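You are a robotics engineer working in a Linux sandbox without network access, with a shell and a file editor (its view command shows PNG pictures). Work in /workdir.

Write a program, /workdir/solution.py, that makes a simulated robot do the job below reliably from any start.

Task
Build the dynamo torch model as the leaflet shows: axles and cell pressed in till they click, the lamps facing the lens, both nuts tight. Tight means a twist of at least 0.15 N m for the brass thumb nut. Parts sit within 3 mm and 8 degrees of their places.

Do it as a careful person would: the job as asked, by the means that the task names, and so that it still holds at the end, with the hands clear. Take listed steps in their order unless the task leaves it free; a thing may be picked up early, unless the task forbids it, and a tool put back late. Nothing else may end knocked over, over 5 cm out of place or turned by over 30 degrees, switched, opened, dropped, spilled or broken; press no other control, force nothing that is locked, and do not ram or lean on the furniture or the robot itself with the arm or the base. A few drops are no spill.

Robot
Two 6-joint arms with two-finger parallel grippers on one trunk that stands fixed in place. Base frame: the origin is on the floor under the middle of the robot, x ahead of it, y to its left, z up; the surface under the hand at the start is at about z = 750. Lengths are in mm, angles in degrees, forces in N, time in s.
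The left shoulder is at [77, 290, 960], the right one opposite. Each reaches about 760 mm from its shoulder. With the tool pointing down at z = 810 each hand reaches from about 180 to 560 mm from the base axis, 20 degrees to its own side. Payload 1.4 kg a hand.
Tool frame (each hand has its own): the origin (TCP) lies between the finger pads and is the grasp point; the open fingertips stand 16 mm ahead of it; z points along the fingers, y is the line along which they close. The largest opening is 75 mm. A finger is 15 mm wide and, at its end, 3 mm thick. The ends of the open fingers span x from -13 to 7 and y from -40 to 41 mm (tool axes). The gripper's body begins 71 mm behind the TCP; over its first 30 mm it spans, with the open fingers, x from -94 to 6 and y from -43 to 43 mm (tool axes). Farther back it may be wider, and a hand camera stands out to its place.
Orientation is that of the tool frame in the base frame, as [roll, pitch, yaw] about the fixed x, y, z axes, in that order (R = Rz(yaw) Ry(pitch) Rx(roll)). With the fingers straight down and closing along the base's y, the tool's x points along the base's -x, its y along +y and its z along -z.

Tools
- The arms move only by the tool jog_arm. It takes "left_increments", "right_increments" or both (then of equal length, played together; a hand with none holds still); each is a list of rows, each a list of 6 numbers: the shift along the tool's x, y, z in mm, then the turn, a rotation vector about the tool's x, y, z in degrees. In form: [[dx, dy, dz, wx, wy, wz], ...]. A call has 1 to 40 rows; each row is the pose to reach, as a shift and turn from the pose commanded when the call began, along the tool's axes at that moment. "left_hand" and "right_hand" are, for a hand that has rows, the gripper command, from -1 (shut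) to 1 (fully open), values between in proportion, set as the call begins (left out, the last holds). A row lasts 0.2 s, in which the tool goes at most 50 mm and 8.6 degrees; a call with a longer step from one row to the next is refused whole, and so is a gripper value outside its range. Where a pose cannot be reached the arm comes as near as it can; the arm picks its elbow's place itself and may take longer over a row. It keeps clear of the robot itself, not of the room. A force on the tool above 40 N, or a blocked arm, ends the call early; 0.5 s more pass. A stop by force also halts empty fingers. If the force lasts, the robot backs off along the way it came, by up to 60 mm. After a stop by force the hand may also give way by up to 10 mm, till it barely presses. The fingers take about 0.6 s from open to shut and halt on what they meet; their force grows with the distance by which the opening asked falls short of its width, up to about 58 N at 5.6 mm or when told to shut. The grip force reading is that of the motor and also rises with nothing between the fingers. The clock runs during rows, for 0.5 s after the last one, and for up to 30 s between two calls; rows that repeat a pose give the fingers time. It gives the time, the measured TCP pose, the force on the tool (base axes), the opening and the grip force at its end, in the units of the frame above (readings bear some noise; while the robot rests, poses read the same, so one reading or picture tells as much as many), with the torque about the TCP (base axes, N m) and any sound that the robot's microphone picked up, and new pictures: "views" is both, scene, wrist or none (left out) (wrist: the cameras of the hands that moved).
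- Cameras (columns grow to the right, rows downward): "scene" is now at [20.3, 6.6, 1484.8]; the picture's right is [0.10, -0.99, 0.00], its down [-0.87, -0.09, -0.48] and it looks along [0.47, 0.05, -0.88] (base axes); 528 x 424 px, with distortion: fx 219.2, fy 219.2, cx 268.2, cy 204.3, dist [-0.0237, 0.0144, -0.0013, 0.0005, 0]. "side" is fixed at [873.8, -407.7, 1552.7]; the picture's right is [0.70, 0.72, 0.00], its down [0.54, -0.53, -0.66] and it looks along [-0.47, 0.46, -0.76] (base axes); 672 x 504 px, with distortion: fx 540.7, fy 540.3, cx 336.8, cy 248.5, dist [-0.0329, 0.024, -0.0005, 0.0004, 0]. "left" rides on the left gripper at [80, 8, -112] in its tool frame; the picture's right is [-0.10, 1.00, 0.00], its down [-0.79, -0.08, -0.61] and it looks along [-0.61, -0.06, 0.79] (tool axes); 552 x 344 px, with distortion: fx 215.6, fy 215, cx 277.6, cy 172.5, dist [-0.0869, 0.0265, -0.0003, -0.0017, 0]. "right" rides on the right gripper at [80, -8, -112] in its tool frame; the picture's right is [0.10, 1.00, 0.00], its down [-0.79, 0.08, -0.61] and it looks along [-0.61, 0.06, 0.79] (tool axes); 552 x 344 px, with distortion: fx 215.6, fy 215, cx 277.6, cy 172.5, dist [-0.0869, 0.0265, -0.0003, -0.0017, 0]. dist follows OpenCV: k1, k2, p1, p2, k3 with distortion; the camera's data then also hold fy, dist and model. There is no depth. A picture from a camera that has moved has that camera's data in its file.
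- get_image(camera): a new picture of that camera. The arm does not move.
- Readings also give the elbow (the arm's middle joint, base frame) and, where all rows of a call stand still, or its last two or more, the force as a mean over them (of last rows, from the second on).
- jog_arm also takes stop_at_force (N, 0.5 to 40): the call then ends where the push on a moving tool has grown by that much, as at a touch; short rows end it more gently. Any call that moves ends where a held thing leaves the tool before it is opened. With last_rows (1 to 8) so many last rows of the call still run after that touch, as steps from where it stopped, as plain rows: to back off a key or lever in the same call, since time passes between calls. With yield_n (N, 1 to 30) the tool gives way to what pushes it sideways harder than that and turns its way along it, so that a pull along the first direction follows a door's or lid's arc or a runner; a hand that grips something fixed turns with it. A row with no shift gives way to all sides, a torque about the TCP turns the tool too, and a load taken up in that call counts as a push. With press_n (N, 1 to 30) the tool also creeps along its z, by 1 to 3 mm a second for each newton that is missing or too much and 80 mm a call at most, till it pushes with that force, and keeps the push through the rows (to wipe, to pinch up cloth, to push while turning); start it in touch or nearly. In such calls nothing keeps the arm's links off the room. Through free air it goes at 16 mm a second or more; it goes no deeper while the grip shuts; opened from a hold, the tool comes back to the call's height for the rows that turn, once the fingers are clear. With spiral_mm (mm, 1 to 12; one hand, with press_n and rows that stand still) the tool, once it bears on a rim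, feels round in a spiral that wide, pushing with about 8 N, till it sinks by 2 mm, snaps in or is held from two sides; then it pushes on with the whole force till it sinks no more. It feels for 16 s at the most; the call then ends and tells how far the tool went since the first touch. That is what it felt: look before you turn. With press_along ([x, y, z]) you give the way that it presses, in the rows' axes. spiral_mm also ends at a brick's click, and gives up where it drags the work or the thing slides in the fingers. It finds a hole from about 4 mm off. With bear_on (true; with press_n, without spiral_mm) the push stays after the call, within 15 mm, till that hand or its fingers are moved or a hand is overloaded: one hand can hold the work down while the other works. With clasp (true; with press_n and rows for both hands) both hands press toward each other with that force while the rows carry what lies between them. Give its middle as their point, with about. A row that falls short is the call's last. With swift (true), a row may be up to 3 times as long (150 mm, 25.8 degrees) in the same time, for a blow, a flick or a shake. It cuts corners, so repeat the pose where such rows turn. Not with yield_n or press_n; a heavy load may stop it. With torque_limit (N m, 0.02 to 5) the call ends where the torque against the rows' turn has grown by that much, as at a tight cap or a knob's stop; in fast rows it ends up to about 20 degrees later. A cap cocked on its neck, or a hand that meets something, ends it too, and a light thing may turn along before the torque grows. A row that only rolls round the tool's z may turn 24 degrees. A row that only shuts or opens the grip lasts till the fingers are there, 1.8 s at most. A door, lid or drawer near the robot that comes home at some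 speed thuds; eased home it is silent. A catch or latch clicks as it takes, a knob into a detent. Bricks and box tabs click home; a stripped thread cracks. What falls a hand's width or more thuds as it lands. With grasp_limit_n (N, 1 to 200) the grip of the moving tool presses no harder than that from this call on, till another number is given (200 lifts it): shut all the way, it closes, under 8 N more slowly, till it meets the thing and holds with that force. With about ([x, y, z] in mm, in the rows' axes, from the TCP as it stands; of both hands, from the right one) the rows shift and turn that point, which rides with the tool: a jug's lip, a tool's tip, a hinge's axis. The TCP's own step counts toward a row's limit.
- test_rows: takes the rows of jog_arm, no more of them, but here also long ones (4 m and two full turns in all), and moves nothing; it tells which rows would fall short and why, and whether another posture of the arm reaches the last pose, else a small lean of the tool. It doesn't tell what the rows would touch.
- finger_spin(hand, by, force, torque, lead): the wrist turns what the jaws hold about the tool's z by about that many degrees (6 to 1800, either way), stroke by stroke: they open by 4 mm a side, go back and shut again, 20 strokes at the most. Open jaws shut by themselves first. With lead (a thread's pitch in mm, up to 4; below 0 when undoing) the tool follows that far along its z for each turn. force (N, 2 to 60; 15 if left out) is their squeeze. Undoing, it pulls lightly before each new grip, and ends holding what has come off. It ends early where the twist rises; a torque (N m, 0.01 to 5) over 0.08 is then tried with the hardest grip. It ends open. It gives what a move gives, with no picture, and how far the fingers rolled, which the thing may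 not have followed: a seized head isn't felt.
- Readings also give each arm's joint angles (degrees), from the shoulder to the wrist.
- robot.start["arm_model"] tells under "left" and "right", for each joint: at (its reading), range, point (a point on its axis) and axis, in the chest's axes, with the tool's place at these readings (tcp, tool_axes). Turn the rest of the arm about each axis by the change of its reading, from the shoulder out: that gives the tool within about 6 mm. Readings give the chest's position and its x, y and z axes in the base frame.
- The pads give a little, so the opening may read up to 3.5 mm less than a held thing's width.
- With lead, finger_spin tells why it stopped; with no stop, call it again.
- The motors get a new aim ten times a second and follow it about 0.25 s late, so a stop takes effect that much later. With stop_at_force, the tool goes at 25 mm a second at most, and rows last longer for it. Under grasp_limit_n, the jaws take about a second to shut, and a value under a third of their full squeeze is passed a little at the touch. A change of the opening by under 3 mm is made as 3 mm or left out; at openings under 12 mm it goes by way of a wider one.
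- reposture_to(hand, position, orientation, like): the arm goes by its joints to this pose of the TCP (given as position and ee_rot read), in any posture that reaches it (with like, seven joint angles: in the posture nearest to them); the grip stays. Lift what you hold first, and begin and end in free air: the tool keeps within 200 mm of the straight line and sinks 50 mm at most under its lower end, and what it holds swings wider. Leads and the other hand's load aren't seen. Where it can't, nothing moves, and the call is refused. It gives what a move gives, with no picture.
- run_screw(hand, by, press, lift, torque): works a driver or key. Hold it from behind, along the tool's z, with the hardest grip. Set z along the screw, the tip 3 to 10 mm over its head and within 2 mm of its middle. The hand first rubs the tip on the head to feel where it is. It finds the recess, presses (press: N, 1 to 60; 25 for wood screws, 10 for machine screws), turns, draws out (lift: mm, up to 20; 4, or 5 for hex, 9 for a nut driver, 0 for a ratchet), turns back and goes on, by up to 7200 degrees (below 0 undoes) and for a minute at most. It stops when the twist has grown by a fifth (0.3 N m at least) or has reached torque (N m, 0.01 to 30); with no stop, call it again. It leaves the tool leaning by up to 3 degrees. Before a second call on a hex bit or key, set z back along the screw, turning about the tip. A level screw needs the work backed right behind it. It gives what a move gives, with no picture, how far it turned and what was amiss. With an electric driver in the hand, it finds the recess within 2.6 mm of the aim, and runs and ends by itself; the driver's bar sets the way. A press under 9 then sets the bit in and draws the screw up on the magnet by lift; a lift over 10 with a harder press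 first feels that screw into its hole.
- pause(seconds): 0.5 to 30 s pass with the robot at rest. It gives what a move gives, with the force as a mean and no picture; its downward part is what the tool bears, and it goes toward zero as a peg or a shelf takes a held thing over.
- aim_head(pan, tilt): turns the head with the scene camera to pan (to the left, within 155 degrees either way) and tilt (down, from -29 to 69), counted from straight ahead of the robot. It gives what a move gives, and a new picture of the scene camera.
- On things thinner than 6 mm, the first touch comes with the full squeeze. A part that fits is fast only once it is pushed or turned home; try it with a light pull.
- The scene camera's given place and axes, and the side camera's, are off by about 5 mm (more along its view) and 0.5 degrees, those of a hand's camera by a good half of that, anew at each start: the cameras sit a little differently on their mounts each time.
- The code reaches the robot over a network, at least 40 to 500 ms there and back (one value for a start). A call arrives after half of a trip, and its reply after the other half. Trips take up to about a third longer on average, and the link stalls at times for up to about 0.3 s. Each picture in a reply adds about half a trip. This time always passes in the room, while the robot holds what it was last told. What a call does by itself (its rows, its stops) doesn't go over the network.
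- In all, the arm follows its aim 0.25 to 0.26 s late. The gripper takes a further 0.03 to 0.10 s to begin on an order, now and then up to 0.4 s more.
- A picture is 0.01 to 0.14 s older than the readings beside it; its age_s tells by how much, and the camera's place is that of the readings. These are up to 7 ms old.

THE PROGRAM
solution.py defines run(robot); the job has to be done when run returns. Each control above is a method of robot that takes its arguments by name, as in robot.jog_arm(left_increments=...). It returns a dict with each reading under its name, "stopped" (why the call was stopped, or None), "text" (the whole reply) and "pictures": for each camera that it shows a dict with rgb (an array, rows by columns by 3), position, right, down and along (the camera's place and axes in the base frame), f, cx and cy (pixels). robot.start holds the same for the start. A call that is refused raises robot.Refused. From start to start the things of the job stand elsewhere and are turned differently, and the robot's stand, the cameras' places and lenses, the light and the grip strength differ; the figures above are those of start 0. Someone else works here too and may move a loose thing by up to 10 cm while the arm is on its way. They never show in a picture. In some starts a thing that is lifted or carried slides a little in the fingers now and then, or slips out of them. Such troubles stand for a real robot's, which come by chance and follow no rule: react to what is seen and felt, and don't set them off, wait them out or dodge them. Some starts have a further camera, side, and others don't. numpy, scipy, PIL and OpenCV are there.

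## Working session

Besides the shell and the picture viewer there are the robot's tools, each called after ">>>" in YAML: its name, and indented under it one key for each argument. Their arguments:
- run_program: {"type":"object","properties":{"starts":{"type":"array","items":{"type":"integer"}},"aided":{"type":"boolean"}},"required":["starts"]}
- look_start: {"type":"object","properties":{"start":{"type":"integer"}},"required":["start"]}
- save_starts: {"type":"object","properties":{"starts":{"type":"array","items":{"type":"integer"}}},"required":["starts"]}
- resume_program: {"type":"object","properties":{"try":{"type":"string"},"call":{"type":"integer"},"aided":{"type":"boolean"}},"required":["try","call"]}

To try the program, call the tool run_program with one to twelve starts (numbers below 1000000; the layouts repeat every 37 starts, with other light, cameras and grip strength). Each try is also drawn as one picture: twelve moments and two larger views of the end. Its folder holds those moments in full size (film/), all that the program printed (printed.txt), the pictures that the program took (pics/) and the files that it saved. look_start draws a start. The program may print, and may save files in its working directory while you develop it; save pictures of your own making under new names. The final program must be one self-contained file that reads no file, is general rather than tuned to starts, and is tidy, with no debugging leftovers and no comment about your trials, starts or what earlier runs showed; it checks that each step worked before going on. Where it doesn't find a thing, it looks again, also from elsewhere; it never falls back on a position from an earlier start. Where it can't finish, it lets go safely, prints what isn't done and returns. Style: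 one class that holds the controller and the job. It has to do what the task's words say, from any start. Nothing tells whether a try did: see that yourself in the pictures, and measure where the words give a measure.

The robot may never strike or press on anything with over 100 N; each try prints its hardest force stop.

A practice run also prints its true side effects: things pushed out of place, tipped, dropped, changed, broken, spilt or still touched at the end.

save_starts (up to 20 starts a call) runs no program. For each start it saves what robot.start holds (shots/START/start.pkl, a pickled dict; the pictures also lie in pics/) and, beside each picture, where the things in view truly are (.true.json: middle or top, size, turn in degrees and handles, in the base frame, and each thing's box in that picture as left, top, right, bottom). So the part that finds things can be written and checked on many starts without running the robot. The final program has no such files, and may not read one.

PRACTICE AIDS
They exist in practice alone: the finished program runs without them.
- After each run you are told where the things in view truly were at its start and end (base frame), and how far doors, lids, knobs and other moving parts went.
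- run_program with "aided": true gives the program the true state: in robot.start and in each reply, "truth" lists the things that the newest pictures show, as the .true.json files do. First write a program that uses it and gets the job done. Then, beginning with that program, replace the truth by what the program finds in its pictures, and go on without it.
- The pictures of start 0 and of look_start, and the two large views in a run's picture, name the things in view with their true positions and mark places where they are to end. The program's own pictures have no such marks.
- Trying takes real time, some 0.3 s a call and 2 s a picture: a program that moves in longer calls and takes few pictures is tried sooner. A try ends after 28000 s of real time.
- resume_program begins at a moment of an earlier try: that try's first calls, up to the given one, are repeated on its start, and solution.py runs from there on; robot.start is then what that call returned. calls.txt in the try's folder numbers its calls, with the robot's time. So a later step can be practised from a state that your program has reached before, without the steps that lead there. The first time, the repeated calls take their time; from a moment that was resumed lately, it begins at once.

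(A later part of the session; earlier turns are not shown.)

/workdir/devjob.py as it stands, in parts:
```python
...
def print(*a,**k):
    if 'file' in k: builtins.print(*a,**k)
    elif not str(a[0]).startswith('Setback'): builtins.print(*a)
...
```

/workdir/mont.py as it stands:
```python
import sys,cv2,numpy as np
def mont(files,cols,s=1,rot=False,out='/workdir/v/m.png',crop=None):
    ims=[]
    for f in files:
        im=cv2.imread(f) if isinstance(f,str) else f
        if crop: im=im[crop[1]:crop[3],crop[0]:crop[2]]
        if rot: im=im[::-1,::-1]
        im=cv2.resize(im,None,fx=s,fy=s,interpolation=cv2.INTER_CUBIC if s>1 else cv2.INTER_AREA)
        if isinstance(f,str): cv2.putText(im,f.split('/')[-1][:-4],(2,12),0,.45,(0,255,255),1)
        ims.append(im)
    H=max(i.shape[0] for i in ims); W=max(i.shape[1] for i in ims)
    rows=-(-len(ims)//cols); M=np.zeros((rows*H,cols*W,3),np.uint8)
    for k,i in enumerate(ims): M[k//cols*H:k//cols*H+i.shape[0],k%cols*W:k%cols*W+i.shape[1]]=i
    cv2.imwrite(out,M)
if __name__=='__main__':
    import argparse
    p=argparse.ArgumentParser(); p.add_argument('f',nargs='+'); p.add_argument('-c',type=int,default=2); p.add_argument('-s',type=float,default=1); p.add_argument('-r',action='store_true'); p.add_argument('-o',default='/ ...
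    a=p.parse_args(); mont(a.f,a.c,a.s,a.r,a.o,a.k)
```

```bash
cd /workdir && cat > sm.py <<'E'
import sys,glob,re,itertools
for d in sorted(glob.glob('runs/%s_start*'%sys.argv[1]),key=lambda d:int(d.split('start')[1])):
    L=[re.sub(r'SETBACK |the ','',l.strip())[:60] for l in open(d+'/log.txt') if re.search('SETBACK|GAVE|END|Error',l)]
    out=[]
    for k,g in itertools.groupby(L,key=lambda l:l.split(' ',1)[1]):
        g=list(g); out.append(g[0]+(' x%d'%len(g) if len(g)>1 else ''))
    print(d.split('start')[1]+':','; '.join(out[:22]+out[22:][-1:]))
E
cat > lg.sh <<'E'
#!/bin/bash
# lg.sh RUN START FROM TO : log lines between call numbers
awk -v a=$3 -v b=$4 '{ if (match($0,/#[0-9]+/)) n=substr($0,RSTART+1,RLENGTH-1)+0; if (n>=a && n<=b) print }' /workdir/runs/$1_start$2/log.txt | cut -c1-${5:-230}
E
chmod +x lg.sh; ./lg.sh 044 4 153 218; ./lg.sh 044 0 133 229
```

```text
   #153 inspected nut m0.87 [ 289. -246.  763.] t49 
#153 STOCK missing []
23:50 #153 t360 cpu63 STEP 0 axle try 0
#153 PLAN axle right SEAT merit 4.0 w8 pitch 30 -> 30 tcp [-5.  0. 43.] from [ 594. -173.  760.] to [479. 114. 778.] cpu 1.2
   #156 sight m1.20 [-3.4 -1.5 -0.  -0.   0.   0. ] [([587.0, -170.0, 787.0], 0), ([587.0, -225.0, 787.0], 0)]
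   #160 closed 6.6 49.8
   #163 grip 0.68 n17 [ 0.6  0.   0.  -0.  -0.   0. ] slid 0.76 
    peck aim [-0.  -0.1  0. ] at [ 0.5 -0.  -0.3  0.2] (2.2, -5)
    peck aim [-1.1 -0.4  0. ] at [-1.  0. -0. -0.] (1.5, -5)
    ENGAGED 2 [-0.4  2.6 -3.7  0.3 -0.6  0.1]
    slid [-0.2  3.8  1.8 -0.1 -0.  -0.1] [-3.1, -5.6, 10.5] [-0.3 -0.6 -9.6  0.6  2.2  1. ]
#212 SETBACK the right arm fell short
#214 SETBACK the right arm fell short
#216 SETBACK the right arm fell short
23:54 #218 t474 cpu66 STEP 0 axle try 3
#218 PLAN axle right SEAT merit 4.9 w8 pitch 30 -> 30 tcp [-5.  0. 43.] from [ 591. -174.  760.] to [477. 114. 778.] cpu 0.4
#218 SETBACK no free way for the right arm
   #135 sight m1.24 [-0.  -3.3 -0.   0.   0.  -0. ] [([587.0, -120.0, 787.0], 0), ([587.0, -175.0, 787.0], 0)]
   #142 closed 6.7 57.8
   #145 grip 0.78 n20 [-0.9 -0.1 -0.   0.  -0.  -0. ] slid 0.90 [-1.  -0.1 -0.2  0.  -2.7 -0. ]
    peck aim [-0.  -0.1  0. ] at [2.3 2.  1.  0.2] (0.8, -7)
    peck aim [-0.  -0.1  0. ] at [ 0.3  0.3 -1.4  0. ] (0.7, -5)
    ENGAGED 2 [-0.8  0.8 -6.1  1.8 -2.6 -0.2]
    slid [-0.5  0.9  0.7  0.  -0.2  0.1] [-4.4, -4.8, 8.5] [ 0.2 -0.1 -6.  -0.8  2.5  0.6]
   #174 jog_arm t382 {} | heard: snap
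   #177 pressed [-0.3  0.5 -1.9  0.1 -0.5 -0.1] (7.8, -13)
#180 SETBACK the right arm fell short
23:52 #183 t395 cpu58 STEP 0 axle try 1
   #184 verify m1.46 [ 0.1  0.6  0.4  1.2 -0.3  0. ] [([472.0, 166.0, 805.0], 1)]
23:52 #184 t395 cpu58 STEP 1 axle try 0
#184 PLAN axle right SEAT merit 4.0 w8 pitch 30 -> 30 tcp [ 6.  0. 38.] from [ 584. -229.  760.] to [483. 115. 779.] cpu 0.8
   #187 sight m1.15 [ 0.1  2.9 -0.   0.   0.  -0. ] []
   #193 closed 6.4 57.9
   #196 grip 0.83 n11 [ 1.3  0.2  0.   0.  -0.1  0. ] slid 0.89 
   #196 case 0.88 [1.8 0.4 1.2 0.1 0.1 0. ]
    ENGAGED 0 [-0.9 -0.4 -3.3 -0.3 -0.1  0.2]
    slid [ 0.4 -1.3  3.7 -0.1 -0.4 -0.3] [-2.2, -1.7, 1.2] [ -0.6   0.7 -11.    0.3   1.1   0.4]
#229 SETBACK the axle did not go in
```

```bash
cd /workdir && sed -n '185,214p' runs/044_start4/calls.txt | cut -c1-250; echo; sed -n '170,182p' runs/044_start0/calls.txt | cut -c1-250; ls runs/044_start4/film | head -20
```

```text
185 427.3 s jog_arm
186 428.6 s jog_arm
187 429.9 s jog_arm
188 431.2 s jog_arm
189 432.5 s jog_arm
190 433.8 s jog_arm
191 435.1 s jog_arm
192 436.4 s jog_arm
193 437.7 s jog_arm
194 439.0 s jog_arm
195 440.3 s jog_arm
196 441.6 s jog_arm
197 442.9 s jog_arm
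198 444.2 s jog_arm
199 445.6 s jog_arm
200 446.8 s jog_arm
201 448.1 s jog_arm
202 449.4 s jog_arm
203 450.6 s jog_arm
204 452.0 s jog_arm
205 453.3 s jog_arm
206 454.6 s jog_arm
207 455.9 s jog_arm
208 458.3 s jog_arm
209 459.6 s jog_arm
210 460.9 s jog_arm
211 462.4 s jog_arm
212 464.1 s jog_arm
213 465.6 s jog_arm
214 467.4 s jog_arm

170 377.0 s jog_arm
171 378.3 s jog_arm
172 379.6 s jog_arm
173 380.8 s jog_arm
174 382.1 s jog_arm
175 383.5 s jog_arm
176 384.7 s jog_arm
177 386.0 s jog_arm
178 387.0 s jog_arm
179 388.3 s jog_arm
180 390.4 s jog_arm
181 392.1 s jog_arm
182 393.2 s jog_arm
00_0s.png
01_35s.png
02_73s.png
03_119s.png
04_184s.png
05_266s.png
06_395s.png
07_555s.png
08_784s.png
09_924s.png
10_1084s.png
11_1252s.png
```

View /workdir/runs/044_start4/film.png

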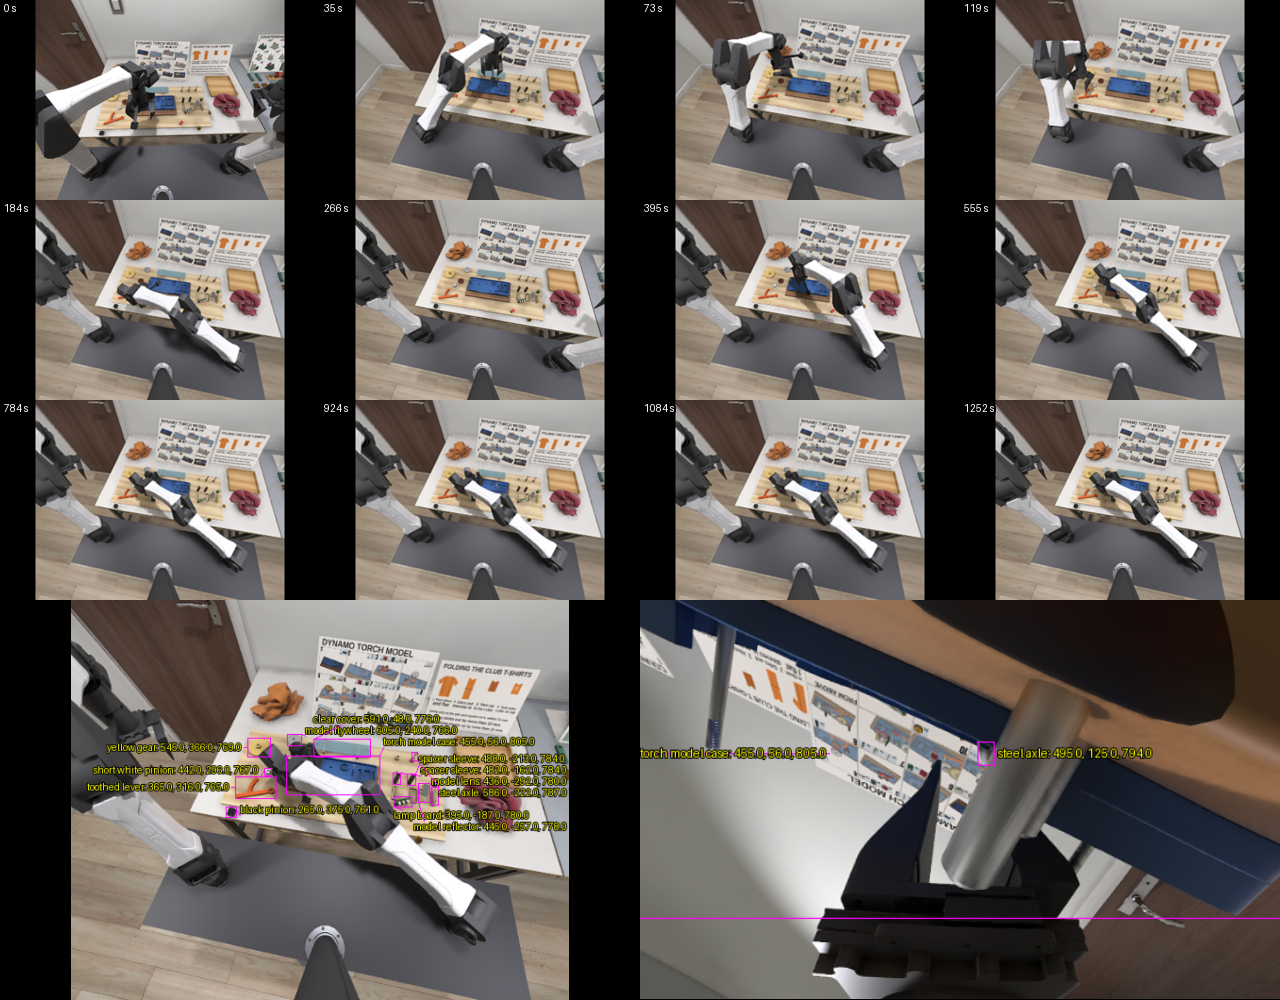

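```bash
cd /workdir && for s in 0 4 5 7 8 10 13 17 22 23 29 36; do echo "== $s"; awk '/STEP 3 /{exit} /STEP 9 /{exit} {print}' runs/044_start$s/log.txt | grep -E "PLAN|ENGAGED|slid \[|pressed|snap|SETBACK" | awk '/SETBACK/{if(p==1)next;p=1} !/SETBACK/{p=0} {print}' | head -14 | sed -E 's/ cpu [0-9.]+//; s/ +/ /g; s/from \[[^]]*\]//; s/PLAN axle//; s/jog_arm.*snap/snap/' | cut -c1-110 | tr '\n' '|' | cut -c1-1100; echo; done
```

```text
== 0
#132  right SEAT merit 2.8 w8 pitch 37 -> 37 tcp [-6. 0. 43.]  to [470. 166. 778.]| ENGAGED 2 [-0.8 0.8 -6.1 1.8 -2.6 -0.2]| slid [-0.5 0.9 0.7 0. -0.2 0.1] [-4.4, -4.8, 8.5] [ 0.2 -0.1 -6. -0.8 2.5 0.6]| #174 snap| #177 pressed [-0.3 0.5 -1.9 0.1 -0.5 -0.1] (7.8, -13)|#180 SETBACK the right arm fell short|#184  right SEAT merit 4.0 w8 pitch 30 -> 30 tcp [ 6. 0. 38.]  to [483. 115. 779.]| ENGAGED 0 [-0.9 -0.4 -3.3 -0.3 -0.1 0.2]| slid [ 0.4 -1.3 3.7 -0.1 -0.4 -0.3] [-2.2, -1.7, 1.2] [ -0.6 0.7 -11. 0.3 1.1 0.4]|#229 SETBACK the axle did not go in|#231  right SEAT merit 3.6 w8 pitch 30 -> 30 tcp [ 6. 0. 38.]  to [485. 115. 780.]| ENGAGED 2 [ 8.1 10. -3.8 3.6 -6.7 -0.2]| slid [26.3 -3.2 1.2 0.3 -0.6 0.2] [-2.1, 1.5, 10.5] [ 7.7 -25. -8.2 -7.2 10.6 -1.2]|#287 SETBACK the axle did not go in|

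== 4
#153  right SEAT merit 4.0 w8 pitch 30 -> 30 tcp [-5. 0. 43.]  to [479. 114. 778.]| ENGAGED 2 [-0.4 2.6 -3.7 0.3 -0.6 0.1]| slid [-0.2 3.8 1.8 -0.1 -0. -0.1] [-3.1, -5.6, 10.5] [-0.3 -0.6 -9.6 0.6 2.2 1. ]|#212 SETBACK the right arm fell short|#218  right SEAT merit 4.9 w8 pitch 30 -> 30 tcp [-5. 0. 43.]  to [477. 114. 778.]|#218 SETBACK no free way for the right arm|#220  right SEAT merit 4.3 w8 pitch 30 -> 30 tcp [-5. 0. 43.]  to [477. 114. 778.]|#220 SETBACK no free way for the right arm|#222  right SEAT merit 4.4 w8 pitch 30 -> 30 tcp [-5. 0. 43.]  to [477. 114. 778.]|#222 SETBACK no free way for the right arm|#234  right SEAT merit 4.7 w8 pitch 30 -> 30 tcp [-5. 0. 43.]  to [492. 62. 778.]|#234 SETBACK no free way for the right arm|#236  right SEAT merit 4.7 w8 pitch 30 -> 30 tcp [-5. 0. 43.]  to [492. 62. 778.]|#236 SETBACK no free way for the right arm|

== 5
#155  right RELAY1 (direct 1.5) merit 4.4 w8 pitch 30 -> 30 tcp [5. 0. 3.]  to [359. 149. 814.]|#185  left SEAT merit 6.5 w8 pitch 0 -> 0 tcp [-0. 0. 2.]  to [480. 208. 832.]| ENGAGED 0 [-0. 0.2 -2.6 -0.1 -0.1 -0.2]| slid [ 0.1 -0.1 5. -0.2 -0.1 0.1] [-2.3, -0.2, 1.7] [-0. -0.2 -7.4 0.3 0.4 0.3]| #216 snap| #219 pressed [ 0.4 0.3 -0.5 -0. 0.3 0. ] (9.6, -22)|#223  right RELAY1 (direct 2.7) merit 5.3 w8 pitch 22 -> 23 tcp [-4. 0. 3.]  to [358. 69. 814.]|#255  left SEAT merit 6.5 w8 pitch 0 -> 0 tcp [-0. 0. 2.]  to [494. 155. 832.]| #287 snap / stopped in row 5 (left hand): it sank and bears again, or is held from two sides; the commanded p| ENGAGED 1 [ 0. -0.2 -6.5 -0.4 -0.8 0.1]| slid [ 0.7 -0.1 0.9 -0.1 -0.3 0.1] [-0.2, -0.2, 1.0] [-0.3 0.2 -6.9 0.1 0.4 -0.2]| #293 pressed [ 1. -0. 1.4 0. -0.1 0.1] (1.0, -7)|#297  right SEAT merit 4.5 w8 pitch 30 -> 30 tcp [ 3. 0. 48.]  to [438. 123. 778.]| ENGAGED 2 [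 2.8 -1.1 -5.2 3.5 -8.3 -1.1]|

== 7
#167  right SEAT merit 6.1 w8 pitch 7 -> 7 tcp [-1. 0. 9.]  to [372. 116. 832.]| ENGAGED 2 [ 0.3 1.6 -3. 0.7 -0.2 0. ]| slid [-0.6 3.9 4.7 -0.6 -0.2 -0.4] [-0.9, -1.5, 9.9] [ 7.1 -16.2 -7.4 -4.5 6.4 0. ]|#230 SETBACK the axle did not go in|#274  right SEAT merit 6.5 w8 pitch 0 -> 0 tcp [-0. 0. 2.]  to [386. 65. 833.]|#374 SETBACK the axle did not go in|#376  right SEAT merit 6.1 w8 pitch 0 -> 0 tcp [-0. 0. 2.]  to [386. 65. 832.]|#376 SETBACK no free way for the right arm|#378  right SEAT merit 6.5 w8 pitch 0 -> 0 tcp [-0. 0. 2.]  to [386. 65. 832.]|#378 SETBACK no free way for the right arm|#380  right SEAT merit 6.8 w8 pitch 0 -> 0 tcp [-0. 0. 2.]  to [386. 65. 832.]|#380 SETBACK no free way for the right arm|#382  right SEAT merit 6.5 w8 pitch 0 -> 0 tcp [-0. 0. 2.]  to [386. 65. 832.]|#382 SETBACK no free way for the right arm|

== 8
#167  right SEAT merit 2.9 w8 pitch 37 -> 37 tcp [-6. 0. 43.]  to [470. 172. 778.]| ENGAGED 2 [ 0.2 2.3 -2.7 0.5 -0.2 0.2]| slid [-0.4 4.6 5.5 -0.6 0.1 -0.4] [0.4, 1.9, 10.2] [ 2.2 -9.6 -9.6 -10.7 8.3 -0.2]|#230 SETBACK the axle did not go in|#252  right SEAT merit 4.1 w8 pitch 37 -> 37 tcp [-6. 0. 43.]  to [483. 120. 778.]|#252 SETBACK no free way for the right arm|#254  right SEAT merit 4.0 w8 pitch 37 -> 37 tcp [-6. 0. 43.]  to [483. 120. 778.]|#254 SETBACK no free way for the right arm|#256  right SEAT merit 4.0 w8 pitch 37 -> 37 tcp [-6. 0. 43.]  to [483. 120. 778.]|#256 SETBACK no free way for the right arm|#258  right SEAT merit 4.5 w8 pitch 37 -> 37 tcp [-6. 0. 43.]  to [483. 120. 778.]|#258 SETBACK no free way for the right arm|#260  right SEAT merit 4.4 w8 pitch 37 -> 37 tcp [-6. 0. 43.]  to [483. 120. 778.]|#260 SETBACK no free way for the right arm|

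== 10
#23 SETBACK no free way for the left arm|#182  left SEAT merit 4.7 w8 pitch 30 -> 30 tcp [-5. 0. 3.]  to [372. 215. 832.]| #219 snap / stopped in row 5 (left hand): it sank and bears again, or is held from two sides; the commanded p| ENGAGED 1 [-0.9 0.3 -6.1 1.9 -4.2 -0.8]| slid [ 0.9 0.6 1.5 1. -1.9 -0.4] [-2.7, -0.4, 4.5] [-1.2 -0.6 -7. -1. 1.6 0.2]| #225 pressed [ 2. 1.1 1.9 0.3 -0.5 0.2] (4.5, -7)|#229  right SEAT merit 4.5 w8 pitch 30 -> 30 tcp [-3. 0. 14.]  to [387. 163. 832.]| ENGAGED 0 [-0.6 0.7 -3.1 0.5 -0.1 0.2]| slid [-0.1 1.4 4.9 0.3 0.3 0. ] [-0.4, 0.7, 1.8] [-0.1 -1.9 -9.2 -1.6 -0.1 0. ]| #268 snap| #271 pressed [-0.1 1.3 -1.5 0.1 0.4 0. ] (8.4, -43)|#275  right SEAT merit 6.4 w8 pitch 7 -> 8 tcp [-1. 0. 9.]  to [332. 129. 833.]| ENGAGED 0 [ 0.1 0.3 -2.9 0.4 -0.3 0.1]| slid [ 0.4 0.4 4.9 0.1 -0.1 0. ] [0.1, -1.0, 0.8] [-1.4 -1.2 -7.4 -0.4 0.7 0. ]|

== 13
#176  right RELAY1 (direct 2.9) merit 5.9 w8 pitch 15 -> 15 tcp [ 2. 0. 41.]  to [ 266. -147. 760.]|#203  left SEAT merit 6.5 w8 pitch 0 -> 0 tcp [-0. 0. 16.]  to [411. 213. 832.]| ENGAGED 0 [ 0.2 -0.1 -3.2 0.3 0.1 0.1]| slid [ 0.5 0. 3.8 0.3 -0.1 -0. ] [-1.1, 0.5, 3.0] [-0.6 -0.6 -7.5 -0.5 0.3 -0. ]| #229 snap| #232 pressed [ 0.7 0.5 -2. 0. -0.2 -0.1] (9.7, -19)|#236  right SEAT merit 4.0 w8 pitch 30 -> 30 tcp [ 5. 0. 11.]  to [425. 159. 832.]| ENGAGED 2 [-2.5 -5. -3.5 3.8 -1.9 0.4]| slid [-1. -2.5 1.1 0.3 -0.4 0.3] [-0.5, -0.5, 8.2] [ -0.3 -0.3 -10.1 -7.9 5.7 -0.3]| #278 snap| #281 pressed [-1.2 -2.4 -2.1 0.7 -0.3 0.1] (8.5, -12)|#284 SETBACK the right arm fell short|#319  right SEAT merit 6.2 w8 pitch 15 -> 15 tcp [ 3. 0. 44.]  to [369. 128. 778.]| ENGAGED 0 [ 0.1 0.1 -2.7 -0. -0.1 -0.1]|

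== 17
#163  right SEAT merit 4.0 w8 pitch 30 -> 30 tcp [-5. 0. 43.]  to [423. 167. 778.]| ENGAGED 2 [ 3.4 0. -3.4 4.6 0.9 2.2]| slid [ 4.6 -0.8 3.3 0.3 0. -0. ] [-4.5, -1.8, 8.4] [-0.1 0.2 -8. -3.3 -0.9 -1.7]|#223 SETBACK the right arm fell short|#231  right SEAT merit 5.3 w8 pitch 30 -> 30 tcp [-5. 0. 43.]  to [421. 166. 777.]| ENGAGED 2 [ 3.7 7.1 -4.7 6.1 -4.4 -0. ]| slid [ 3.6 6.5 0.3 0.1 -0.2 0. ] [-3.0, -3.8, 10.9] [ 0.3 -0.1 -7.5 -3.1 2.9 0.2]|#283 SETBACK the right arm fell short|#324  right SEAT merit 5.2 w8 pitch 23 -> 22 tcp [-4. 0. 10.]  to [437. 115. 832.]| #362 snap / stopped in row 5 (right hand): it sank and bears again, or is held from two sides; the commanded | ENGAGED 1 [-0. -0.5 -5.6 -1.5 -1.9 -0.3]| slid [ 0.1 -0.4 1.2 -0.4 -0.7 -0.1] [-1.2, -1.0, 2.2] [-1. 0.7 -6.3 0.3 0.6 0.2]| #368 pressed [ 0.3 -0.5 1.7 0. -0.1 -0. ] (2.2, -6)|#372  right SEAT merit 6.5 w8 pitch 0 -> 0 tcp [-0. 0. 16.]  to [381. 83. 833.]|

== 22
#157  right SEAT merit 4.4 w8 pitch 30 -> 30 tcp [-5. 0. 11.]  to [475. 121. 832.]| #182 snap / stopped in row 5 (right hand): it sank and bears again, or is held from two sides; the commanded | ENGAGED 1 [-1. 1.4 -4.9 -1.8 -2.8 -0.5]| slid [ 0.1 1.4 2.1 -0.6 -0.9 -0.1] [-1.6, -0.2, 3.8] [-1. 0.7 -8.8 0.7 1.1 0.2]| #189 pressed [ 0.6 0.8 3. -0.1 -0.4 -0.1] (3.8, -9)|#193  right SEAT merit 5.0 w8 pitch 22 -> 22 tcp [-4. 0. 44.]  to [488. 67. 777.]| #221 snap / stopped in row 5 (right hand): it sank and bears again, or is held from two sides; the commanded | ENGAGED 1 [ 0.5 1.1 -7.4 0.2 -0.3 0.1]| slid [ 0.7 1.2 -0.2 0.1 -0.2 0.1] [-1.8, -1.1, 2.0] [-0. 0.1 -6.7 -0.1 0.3 -0.1]| #227 pressed [ 1.1 0.7 0.1 0.1 -0. 0.1] (2.0, -7)|#231  right SEAT merit 5.3 w8 pitch 7 -> 8 tcp [-1. 0. 2.]  to [433. 35. 831.]| ENGAGED 0 [ 0.4 0.3 -2.9 0.1 -0.2 0.1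]| slid [ 0.3 0.6 4.9 0. -0. 0.1] [-1.2, -1.5, 2.7] [-0.4 -1.8 -7.9 -0.7 0.4 -0.5]| #273 snap|

== 23
#161  right RELAY1 (direct 1.5) merit 4.3 w8 pitch 30 -> 30 tcp [-5. 0. 43.]  to [423. -36. 760.]|#189  left SEAT merit 6.5 w8 pitch 0 -> 0 tcp [-0. 0. 13.]  to [485. 216. 832.]| ENGAGED 0 [ 0.4 -0.4 -3.3 -0. -0.1 0.2]| slid [ 0.5 -0.4 4.7 -0. -0.1 0.2] [-0.6, 0.2, 3.2] [-0.2 0.4 -8.2 0.2 0.5 0.2]| #221 snap| #224 pressed [ 0.7 -0.4 0.1 0. 0.1 0. ] (7.6, -21)|#228  right RELAY1 (direct 2.8) merit 5.2 w8 pitch 15 -> 15 tcp [-3. 0. 10.]  to [363. -15. 814.]|#260  left SEAT merit 6.5 w8 pitch 0 -> 0 tcp [-0. 0. 2.]  to [499. 164. 832.]| ENGAGED 0 [ 0.1 0. -3.9 -0. -0.1 -0.1]| slid [ 0.8 -0.2 3.5 0.1 0. -0.1] [-1.2, -1.4, 3.5] [-0.7 -0.2 -8.4 0.1 0.5 0.2]| #291 snap| #294 pressed [ 1.2 -0. -1.3 -0.1 -0.3 0. ] (8.3, -24)|#298  right SEAT merit 4.5 w8 pitch 30 -> 30 tcp [-3. 0. -1.]  to [443. 131. 832.]| #330 snap / stopped in row 5 (right hand): it sank and bears again, or is held from two sides; the commanded |

== 29
#154  left SEAT merit 5.0 w8 pitch 30 -> 30 tcp [-5. 0. 11.]  to [380. 218. 832.]| ENGAGED 2 [-1.8 -1.3 -5.8 1.2 0.8 -1.7]| slid [-3.2 1.1 0.1 0.6 -0.6 -1.1] [9.7, 3.9, 18.6] [ 0.1 -0.6 -7.5 -2.8 1.5 4.7]| #212 snap| #212 pressed [-2.9 1. 0.2 -0. -0.5 -1.1] (33.8, -35)|#215 SETBACK the left arm fell short|#225  right SEAT merit 4.0 w8 pitch 38 -> 37 tcp [-4. 0. 7.]  to [389. 172. 831.]| #259 snap / stopped in row 5 (right hand): it sank and bears again, or is held from two sides; the commanded | ENGAGED 1 [ 0.5 2.4 -6.4 -4.1 -2.7 0.5]| slid [ 0.3 0.8 1.2 -1.1 -1.5 0.1] [-1.2, 1.6, 2.4] [-0.6 1.7 -6.9 0.6 1.4 0. ]| #265 pressed [ 1.3 0.1 1.1 -0.4 -0.5 0.1] (2.4, -7)|#269  right SEAT merit 6.2 w8 pitch 7 -> 7 tcp [-1. 0. 9.]  to [336. 134. 833.]| ENGAGED 0 [ 0.4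 0. -2.7 0.1 0.1 -0.1]| slid [-0.8 0.7 3.4 -0. -0.1 0. ] [-2.8, -2.7, 3.0] [ 1.3 -0.8 -8.4 -0.5 -0.4 0.2]|

== 36
#181  right SEAT merit 3.5 w8 pitch 38 -> 38 tcp [ 6. 0. 50.]  to [401. 192. 778.]| #218 snap / stopped in row 5 (right hand): it sank and bears again, or is held from two sides; the commanded | ENGAGED 1 [-4.6 3.6 -6.5 5.2 2.2 1.8]| slid [-3.6 2.7 1. 2. 0.9 0.6] [0.7, -1.8, 1.8] [-0.3 0.8 -6.6 -1.4 -0.8 -0.3]| #224 pressed [-3.1 2.7 1.1 -0.2 0.2 0.2] (1.8, -7)|#228  right SEAT merit 5.1 w8 pitch 23 -> 22 tcp [-4. 0. 3.]  to [411. 136. 833.]| ENGAGED 2 [ 0.6 1.1 -2.8 0.6 -0.3 0. ]| slid [-0.2 3.1 5. 0. 0.4 -0. ] [0.5, 0.4, 9.6] [ 1.3 -5.7 -9.1 -9.9 3.5 -0.1]|#290 SETBACK the axle did not go in|#336  right SEAT merit 6.2 w8 pitch 7 -> 8 tcp [-1. 0. 13.]  to [351. 110. 832.]| ENGAGED 6 [-50.2 -9.6 -18. -1.7 6.1 0.9]| slid [-50.2 -9.6 -10. -1.7 6.1 0.9] [-3.5, -2.6, 1.1] [80. 11.3 26.6 0.2 -2.8 -0.6]|#419 SETBACK the right arm was stopped: stopped in row 2 (right hand): the force on the tool passed its limit |#421  right SEAT merit 6.1 w8 pitch 8 -> 8 tcp [-1. 0. 13.]  to [350. 109. 832.]|
```

```bash
cd /workdir && ./lg.sh 044 0 700 1010 170 | grep -v "peck aim" | head -60; ./lg.sh 044 10 618 720 170
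```

```text
   #710 inspected cell m1.03 [500. 393. 773.] t0 flat lead 3.4
#710 PLAN cell left SEAT merit 5.8 w22 pitch 0 -> 0 tcp [ 0.  0. 29.] from [500. 393. 761.] to [494.  66. 787.] cpu 0.1
   #713 sight m1.01 [ 0.2 -0.1 -0.   0.  -0.  -0. ] []
   #716 closed 20.4 58.9
   #719 grip 0.45 n44 [-0.5 -0.2 -0.  -0.  -0.  -0. ] slid 0.47 
#807 SETBACK the cell did not go in
00:24 #809 t1389 cpu93 STEP 10 cell try 1
#809 PLAN cell left SEAT merit 5.4 w22 pitch 0 -> 0 tcp [ 0.  0. 29.] from [501. 393. 761.] to [495.  67. 787.] cpu 0.1
   #811 grip 0.46 n44 [-0.7  0.  -0.  -0.  -0.1  0. ] slid 0.48 
#896 SETBACK the cell did not go in
00:33 #898 t1505 cpu95 STEP 10 cell try 2
#898 PLAN cell left SEAT merit 5.1 w22 pitch 0 -> 0 tcp [ 0.  0. 29.] from [501. 393. 761.] to [495.  65. 786.] cpu 0.1
   #900 grip 0.40 n38 [ 0.6 -0.1  0.  -0.   0.  -0. ] slid 0.43 
#979 SETBACK the cell did not go in
00:43 #981 t1612 cpu97 STEP 10 cell try 3
#981 PLAN cell left RELAY1 (direct 2.3) merit 7.0 w22 pitch 0 -> 0 tcp [ 0.  0. 29.] from [501. 393. 761.] to [490. 435. 760.] cpu 1.0
   #983 grip 0.58 n55 [ 0.  -0.1  0.  -0.   0.1 -0. ] slid 0.72 [-2.7 -0.2  3.5 -0.   5.8 -0. ]
   #1003 inspected cell m0.85 [491. 434. 773.] t0 flat lead 3.4
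#1003 PLAN cell left SEAT merit 8.2 w22 pitch 8 -> 7 tcp [-1.  0. 29.] from [491. 434. 761.] to [496.  65. 786.] cpu 0.1
   #1006 sight m0.92 [-0.3  0.6 -0.  -0.  -0.   0. ] []
   #1009 closed 20.4 58.0
   #618 sight m0.15 [ 3.5 -0.9 -0.   0.  -0.   0. ] []
#618 SETBACK the cell is no longer where it was
00:02 #621 t896 cpu95 STEP 10 cell try 1
   #627 inspected cell m0.68 [ 406. -231.  773.] t0 flat lead 3.3
#627 PLAN cell right SEAT merit 5.1 w22 pitch 15 -> 15 tcp [ 3.  0. 31.] from [ 406. -231.  761.] to [396. 114. 786.] cpu 0.1
   #630 sight m0.41 [ 1.1  0.8  0.  -0.  -0.   0. ] []
   #636 closed 20.3 56.9
   #639 grip 0.47 n45 [ 0.   0.5 -0.   0.  -0.   0. ] slid 0.56 [ 2.3  0.3 -2.2  0.  10.7  0. ]
    peck aim [ 0.  -0.1  0. ] at [ 0.   0.3 -0.   0.1] (0.2, -5)
    peck aim [ 0.2 -0.6 -0. ] at [ 0.4  0.1  1.1 -0. ] (1.4, -6)
    peck aim [-0.9 -0.3 -0. ] at [0.8 0.4 0.2 0.1] (1.8, -5)
    peck aim [-1.  -0.2 -0. ] at [ 0.2  1.  -0.4  0. ] (0.7, -6)
    peck aim [-0.9 -0.3 -0. ] at [ 0.4  0.3  1.2 -0. ] (0.6, -4)
    peck aim [-1.  -0.2 -0. ] at [ 0.2  0.5 -0.7  0.1] (-0.1, -5)
    peck aim [-0.5 -1.  -0. ] at [ 0.4  0.1 -0.9  0.1] (0.9, -5)
    peck aim [-1.2 -0.3  0. ] at [-0.2  0.3 -0.3 -0. ] (0.8, -4)
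    peck aim [-0.4 -1.2  0. ] at [-0.3 -0.1 -1.3  0. ] (1.8, -7)
#718 SETBACK the cell did not go in
00:11 #720 t1007 cpu98 STEP 10 cell try 2
#720 PLAN cell right SEAT merit 5.1 w22 pitch 15 -> 15 tcp [ 3.  0. 31.] from [ 407. -230.  761.] to [395. 115. 786.] cpu 0.1
```

```bash
cd /workdir && cat > st1.py <<'E'
import sys,glob,re,numpy as np,collections
np.set_printoptions(precision=1,suppress=True,linewidth=200)
R=collections.defaultdict(list)
num=lambda s:[float(x) for x in re.findall(r'-?\d+\.?\d*',s)]
for d in sorted(glob.glob('runs/%s_start*'%sys.argv[1]),key=lambda d:int(d.split('start')[1])):
    st=d.split('start')[1]; cur=None
    for l in open(d+'/log.txt'):
        m=re.search(r'PLAN (.*?) (left|right) SEAT.*-> (\d+).* to \[(.*?)\]',l)
        if m: p=num(m[4]); cur=dict(st=st,k=m[1],h=m[2][0],pitch=m[3],r=np.hypot(p[0]-60,p[1]-(300 if m[2]=='left' else -300)),n=None,off=None)
        elif cur and 'ENGAGED' in l: v=num(l); cur['n']=int(v[0]); cur['off']=v[1:3]
        elif cur and 'pressed' in l: cur['off']=num(l.split('pressed')[1])[:3]; R[cur['k']].append('%s%s p%s r%.0f n%d %s'%(st,cur['h'],cur['pitch'],cur['r']/10,cur['n'],','.join('%.1f'%x for x in cur['off']))); cur=None
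        elif cur and 'did not go in' in l: R[cur['k']].append('%s%s p%s r%.0f FAIL%s'%(st,cur['h'],cur['pitch'],cur['r']/10,'' if cur['n'] is None else cur['n'])); cur=None
for k,v in R.items():
    if len(sys.argv)<3 or k in sys.argv[2:]: print(k.upper(),' | '.join(v))
E
python st1.py 044
```

```text
AXLE 0r p37 r62 n2 -0.3,0.5,-1.9 | 0r p30 r59 FAIL0 | 0r p30 r59 FAIL2 | 0r p22 r53 n2 1.8,-1.3,-0.7 | 5l p0 r43 n0 0.4,0.3,-0.5 | 5l p0 r46 n1 1.0,-0.0,1.4 | 5r p30 r57 n2 2.3,-1.2,-1.6 | 7r p7 r52 FAIL2 | 7r p0 r49 FAIL | 8r p37 r63 FAIL2 | 10l p30 r32 n1 2.0,1.1,1.9 | 10r p30 r57 n0 -0.1,1.3,-1.5 | 10r p8 r51 n0 0.7,0.6,0.5 | 13l p0 r36 n0 0.7,0.5,-2.0 | 13r p30 r59 n2 -1.2,-2.4,-2.1 | 13r p15 r53 n0 0.8,0.0,-0.0 | 17r p22 r56 n1 0.3,-0.5,1.7 | 17r p0 r50 n1 1.2,0.4,2.4 | 22r p30 r59 n1 0.6,0.8,3.0 | 22r p22 r56 n1 1.1,0.7,0.1 | 22r p8 r50 n0 0.5,0.5,-1.2 | 23l p0 r43 n0 0.7,-0.4,0.1 | 23l p0 r46 n0 1.2,-0.0,-1.3 | 23r p30 r58 n1 4.3,-1.4,1.0 | 29l p30 r33 n2 -2.9,1.0,0.2 | 29r p37 r58 n1 1.3,0.1,1.1 | 29r p7 r51 n0 0.6,0.1,-1.7 | 36r p38 r60 n1 -3.1,2.7,1.1 | 36r p22 r56 FAIL2 | 36r p8 r50 FAIL0 | 36r p8 r50 FAIL0 | 36r p8 r50 FAIL0 | 36r p8 r50 FAIL0 | 36r p8 r51 FAIL0
BLACK PINION 0l p0 r43 n1 0.7,0.7,-0.1 | 5l p38 r43 n0 0.7,-0.5,1.2 | 10l p0 r32 n0 1.0,1.4,-0.4 | 13l p0 r36 n0 -0.0,-0.7,0.7 | 22l p0 r45 n0 0.2,-1.2,-0.6 | 23l p0 r43 n0 0.1,-0.9,-0.3 | 29l p7 r32 n0 0.3,0.2,-1.8 | 36l p0 r36 n0 1.2,0.3,-0.9
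LEVER 0l p0 r43 n0 1.8,2.2,0.8 | 10l p0 r32 n0 0.5,-0.9,0.1 | 13l p8 r35 FAIL | 13l p8 r35 n1 0.6,-0.2,0.4 | 17l p0 r39 n1 1.8,0.2,0.3 | 22l p0 r46 n0 1.1,1.1,0.1 | 23l p0 r42 n0 1.2,0.5,0.8 | 29l p0 r32 FAIL | 29l p0 r32 n1 1.7,-0.2,-0.9
YELLOW GEAR 0l p22 r43 FAIL | 0l p23 r43 n0 2.3,3.0,0.1 | 5l p0 r43 FAIL | 5l p0 r43 FAIL | 5l p0 r43 n0 0.2,-1.4,0.6 | 10l p0 r32 n0 1.6,-0.3,0.5 | 13l p0 r36 n1 -0.5,-1.6,-0.3 | 22l p22 r45 n0 -0.6,-1.7,2.2 | 23l p15 r43 n0 0.6,1.0,-0.8 | 29l p0 r32 FAIL | 29l p0 r32 n2 0.1,-5.4,0.5 | 36l p0 r36 FAIL | 36l p0 r36 FAIL | 36l p0 r36 n3 3.2,2.6,-0.5
SWITCH 0l p0 r45 n0 -1.0,0.2,-0.7 | 5l p0 r44 n0 1.5,-0.4,-0.7 | 10l p0 r35 n3 1.5,0.2,0.2 | 13r p7 r49 n0 1.2,-0.0,-0.2 | 17l p0 r41 n0 0.0,-0.3,-1.6 | 22l p7 r48 n0 -0.1,-0.1,-0.8 | 23r p30 r55 n0 0.9,2.9,-1.0 | 29l p7 r35 n0 -0.1,-0.4,-0.9 | 36l p0 r37 n0 -0.4,0.1,-0.8
CELL 0l p0 r49 FAIL | 0l p0 r49 FAIL | 0l p0 r49 FAIL | 0l p7 r50 n0 -0.8,-0.8,-1.7 | 5l p8 r48 FAIL | 5l p7 r48 FAIL | 5l p7 r48 FAIL | 5l p7 r48 FAIL | 5l p7 r48 FAIL | 5l p7 r48 FAIL | 10r p15 r53 FAIL | 10r p15 r53 FAIL | 10r p15 r53 FAIL | 10l p8 r38 FAIL | 10l p8 r38 FAIL | 13l p15 r42 FAIL | 13l p15 r42 FAIL | 13l p15 r42 FAIL | 13l p0 r42 FAIL | 13l p0 r42 FAIL | 13l p0 r42 FAIL | 17l p0 r45 n0 0.4,-1.6,-0.4 | 22l p7 r52 FAIL | 22l p8 r52 FAIL | 22l p7 r52 FAIL | 22l p15 r52 FAIL | 22l p15 r52 FAIL | 22l p15 r52 FAIL | 23l p22 r48 FAIL | 23l p22 r48 FAIL | 23l p23 r48 FAIL | 23l p15 r48 n0 0.5,-1.0,-0.7 | 29l p0 r38 FAIL | 29l p0 r38 FAIL | 29l p0 r38 FAIL | 29l p0 r39 FAIL | 29l p0 r38 FAIL | 36l p0 r42 n0 -0.3,-1.2,-1.9
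LAMP BOARD 0l p30 r50 n0 0.3,-0.6,0.0 | 5l p22 r48 n0 1.0,1.1,-1.0 | 10r p8 r47 n0 -0.3,0.9,-0.3 | 13l p0 r42 n0 0.4,0.2,-1.7 | 17l p7 r46 n0 0.3,-1.2,-2.4 | 22r p8 r49 n0 0.1,0.3,-1.1 | 23r p22 r55 n1 0.3,0.5,0.4 | 36r p7 r47 n0 -0.3,-0.0,0.4
REFLECTOR 0l p15 r52 n0 -0.8,-1.1,0.0 | 5r p15 r53 n0 0.5,0.5,0.5 | 10l p0 r41 n0 -0.8,-0.5,-0.1 | 13r p7 r48 n0 0.0,1.1,1.0 | 17l p7 r48 n1 -0.1,0.9,1.4 | 22r p0 r47 n0 1.0,0.0,-0.8 | 23l p8 r50 n0 1.1,-0.3,-0.3 | 36r p15 r45 n0 -0.2,0.8,0.4
LENS 0r p7 r48 n0 -1.1,1.1,-0.5 | 5r p15 r51 n0 1.2,0.1,0.1 | 10r p7 r44 n0 0.3,0.6,-0.7 | 13r p7 r46 n0 0.2,0.5,-0.2 | 17r p0 r45 n2 -0.0,-0.1,0.1 | 22r p15 r46 FAIL | 22r p15 r47 FAIL | 23r p15 r52 n0 1.1,2.0,-1.0 | 36r p8 r43 n0 0.1,0.1,1.0
SLEEVE 0l p7 r41 n0 -0.4,0.4,-0.4 | 0l p15 r49 n0 0.1,0.3,-0.4 | 5l p7 r42 n0 0.2,1.4,-0.5 | 5r p23 r56 n0 0.1,0.2,0.7 | 10l p0 r31 n0 0.3,-0.6,0.0 | 10r p15 r49 n0 0.3,0.6,-1.9 | 13l p0 r35 n1 -0.9,-2.2,-0.9 | 13r p15 r51 n1 -0.6,0.5,-1.0 | 17l p30 r36 n8 0.1,-0.8,-0.8 | 17r p15 r49 n0 0.4,0.4,1.5 | 23l p0 r42 n0 -0.9,-0.5,0.4 | 23r p30 r57 n0 1.9,1.0,0.3 | 36l p23 r35 n0 -0.2,-2.1,-0.4 | 36r p22 r49 n1 -0.4,0.2,-1.4
COVER 0l p16 r44 n0 0.2,-0.5,-1.2 | 5l p23 r43 n0 -0.3,-1.1,0.7 | 10l p0 r33 n0 0.0,1.3,-0.5 | 13l p7 r37 n0 1.1,0.4,0.1 | 17l p7 r40 n8 1.8,1.8,-0.9 | 23l p16 r44 n8 -0.5,0.8,-0.6 | 36l p7 r37 n0 0.5,-0.6,-1.1
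NUT 0l p0 r42 n1 0.0,-1.1,0.5 | 0r p22 r53 n2 0.3,-1.4,0.3 | 10l p0 r31 n0 -0.1,0.3,1.7 | 10r p15 r49 n5 2.1,-0.4,0.4 | 13l p30 r35 n0 1.4,-1.2,-0.6 | 13r p15 r51 n1 0.2,0.5,-0.3 | 17l p15 r37 n1 -0.0,-0.7,0.1 | 17r p8 r49 n0 -0.3,0.3,-0.4 | 23l p0 r42 n1 0.7,2.1,0.3 | 23l p7 r47 n1 0.3,0.5,0.7 | 36l p8 r35 n0 0.2,-1.3,1.2
COIL 5l p7 r46 n0 1.2,1.4,-2.3 | 10l p0 r35 n0 1.3,-0.4,0.7 | 17l p0 r42 n0 0.3,-1.4,-0.2 | 22l p0 r49 n0 0.1,-1.0,0.3 | 23l p0 r46 n5 0.7,-1.3,0.1 | 29l p0 r35 n0 0.9,-0.3,0.8
FLYWHEEL 5l p7 r46 n0 1.3,-0.6,-0.6 | 10l p0 r35 n0 -0.3,-0.1,0.1 | 17l p0 r42 n0 0.3,-0.9,1.6 | 22l p0 r49 n0 1.2,-0.3,-0.2 | 23l p1 r46 n1 0.7,-1.4,0.0 | 29l p0 r35 n1 -0.6,-0.4,-0.1
WHITE PINION 5l p0 r46 FAIL | 5l p0 r46 n0 0.6,-0.5,-1.2 | 10l p0 r35 n0 1.4,-0.0,-0.3 | 17l p0 r42 n0 0.1,-1.2,-0.1 | 22l p15 r49 n0 0.0,-0.9,0.7 | 23l p0 r46 FAIL | 23l p0 r46 FAIL | 23l p0 r46 n0 2.2,0.4,0.3 | 29l p0 r35 n0 -0.5,-2.0,0.1
```

```bash
cd /workdir && for s in 0 5 10 13 17 22 23 29 36; do echo -n "$s: "; awk '/STEP 10 /{p=1} /STEP 11 /{p=0} p' runs/044_start$s/log.txt | awk '/ grip /{f=1; printf "G%s ",$3} f&&/peck aim/{sub(/.*at /,""); printf "%s ",$0; f=0} /ENGAGED|slid \[|pressed|snap/{gsub(/ +/," "); printf "%s ",substr($0,1,50)}' | sed -E 's/ +/ /g'; echo; done; python mont.py runs/044_start5/dbg/1*_grip.jpg runs/044_start10/dbg/0[6-9]*_grip.jpg runs/044_start29/dbg/1[1-3]*grip.jpg -c 6 -s 0.8
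```

```text
0: G0.64 G0.67 G0.45 [-0.5 -1. -2.2 -0.1] (0.7, -5) G0.46 [-0.3 -0.5 -1.4 -0.3] (4.5, -8) G0.40 [-0.4 -0.3 -0.2 -0.1] (0.5, -4) G0.58 G0.43 ENGAGED 0 [-0.3 -0.3 -3.3 0.1 -0. 0.1] slid [-0.9 -1.5 2.1 -0.2 -0. -0.5] [-1.5, 1.7, 4. #1033 jog_arm t1691 {} | heard: snap #1036 pressed [-0.8 -0.8 -1.7 -0.1 -0.1 -0.2] (8. 
5: G0.33 G0.38 [-0.1 -0.2 -1.4 -0.1] (1.6, -6) G0.44 [ 0.5 0.1 -1.3 -0.1] (0.8, -7) G0.32 [ 0.2 -0.2 0.1 0.1] (2.3, -5) G0.47 [-0.3 -0.1 -0.1 -0.1] (1.6, -4) G0.38 [-0. 0.4 -0.9 -0.2] (2.6, -4) G0.39 [-0.1 0.4 -1. -0.1] (2.4, -5) G0.56 
10: G0.47 [ 0. 0.3 -0. 0.1] (0.2, -5) G0.38 [ 0.1 0.1 -0.1 0.2] (0.0, -5) G0.46 [-0. 0.7 -0.5 0. ] (0.6, -5) G0.49 G0.56 [-0.4 0.1 -2.2 0.1] (0.7, -5) G0.49 [-0.2 -0.1 0.2 0.1] (1.5, -5) G0.71 
13: G0.51 [ 0. -0. -1.9 -0. ] (0.8, -4) G0.48 [0.5 0.5 0.1 0.1] (2.2, -4) G0.40 [ 0.5 -0.3 -0.9 0.2] (2.2, -5) G0.42 G0.38 [ 0. -0.1 -1.2 -0.1] (2.4, -7) G0.45 [-0.6 0. -1.4 0. ] (2.2, -6) G0.36 [ 0.2 0.2 -1.8 -0. ] (3.7, -6) G0.34 
17: G0.49 G0.46 G0.52 G0.46 ENGAGED 0 [ 0.3 -0.8 -3.1 -0.2 0. 0.1] slid [ 0.5 -1.3 4.2 -0.2 0.1 0.1] [0.2, 0.4, 3.8] #755 jog_arm t1403 {} | heard: snap #758 pressed [ 0.4 -1.6 -0.4 -0.1 0. 0.1] (8.1, - 
22: G0.47 G0.80 G0.49 [ 0.3 0.4 -2.2 0.1] (2.1, -6) G0.55 [ 0.1 0.5 -0.7 -0.2] (3.2, -7) G0.54 [ 0.1 -0. 0.2 0.3] (0.6, -8) G0.62 G0.50 [ 0. -0.2 -2.2 -0.1] (2.2, -4) G0.36 [ 0.8 0.4 -1.4 0. ] (3.5, -4) G0.42 [ 0.7 -0.4 0.1 -0.1] (3.8, -10) G0.56 
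23: G0.51 [ 0.1 -0. -1.7 -0.1] (2.0, -5) G0.39 [-0.4 -0.4 -1.3 0. ] (1.9, -5) G0.41 [ 0.2 0.1 -1.6 0.1] (-0.8, -5) G0.45 G0.50 ENGAGED 0 [ 0.1 -1.4 -2.8 -0.4 -0.3 -0.3] slid [ 0.2 -1.3 4.2 0.1 -0.2 0.1] [-2.6, 0.6, 2.8 #1240 jog_arm t1725 {} | heard: snap #1243 pressed [ 0.5 -1. -0.7 -0.1 -0.2 0.1] (10.8 
29: G0.53 G0.65 G0.86 G0.47 [-0.7 0.7 -1.1 -0.3] (2.1, -7) G0.43 [-0.4 -0. -1.1 -0.1] (4.1, -6) G0.44 [ 0.8 -0.5 -0.8 -0. ] (1.8, -5) G0.49 [-0.5 0.3 -0.9 -0.1] (4.3, -7) G0.42 [ 0.5 0.7 -0.9 -0.1] (2.7, -5) G0.53 
36: G0.61 G0.54 G0.63 G0.38 ENGAGED 0 [ 0.2 -0.7 -3.2 -0.2 -0. 0.2] slid [-0.1 -1.1 2.6 -0.2 0.1 0.1] [-1.1, 0.7, 6.6 #1200 jog_arm t1896 {} | heard: snap / stops so f #1203 pressed [-0.3 -1.2 -1.9 -0.5 0.2 -0.1] (13. 
```

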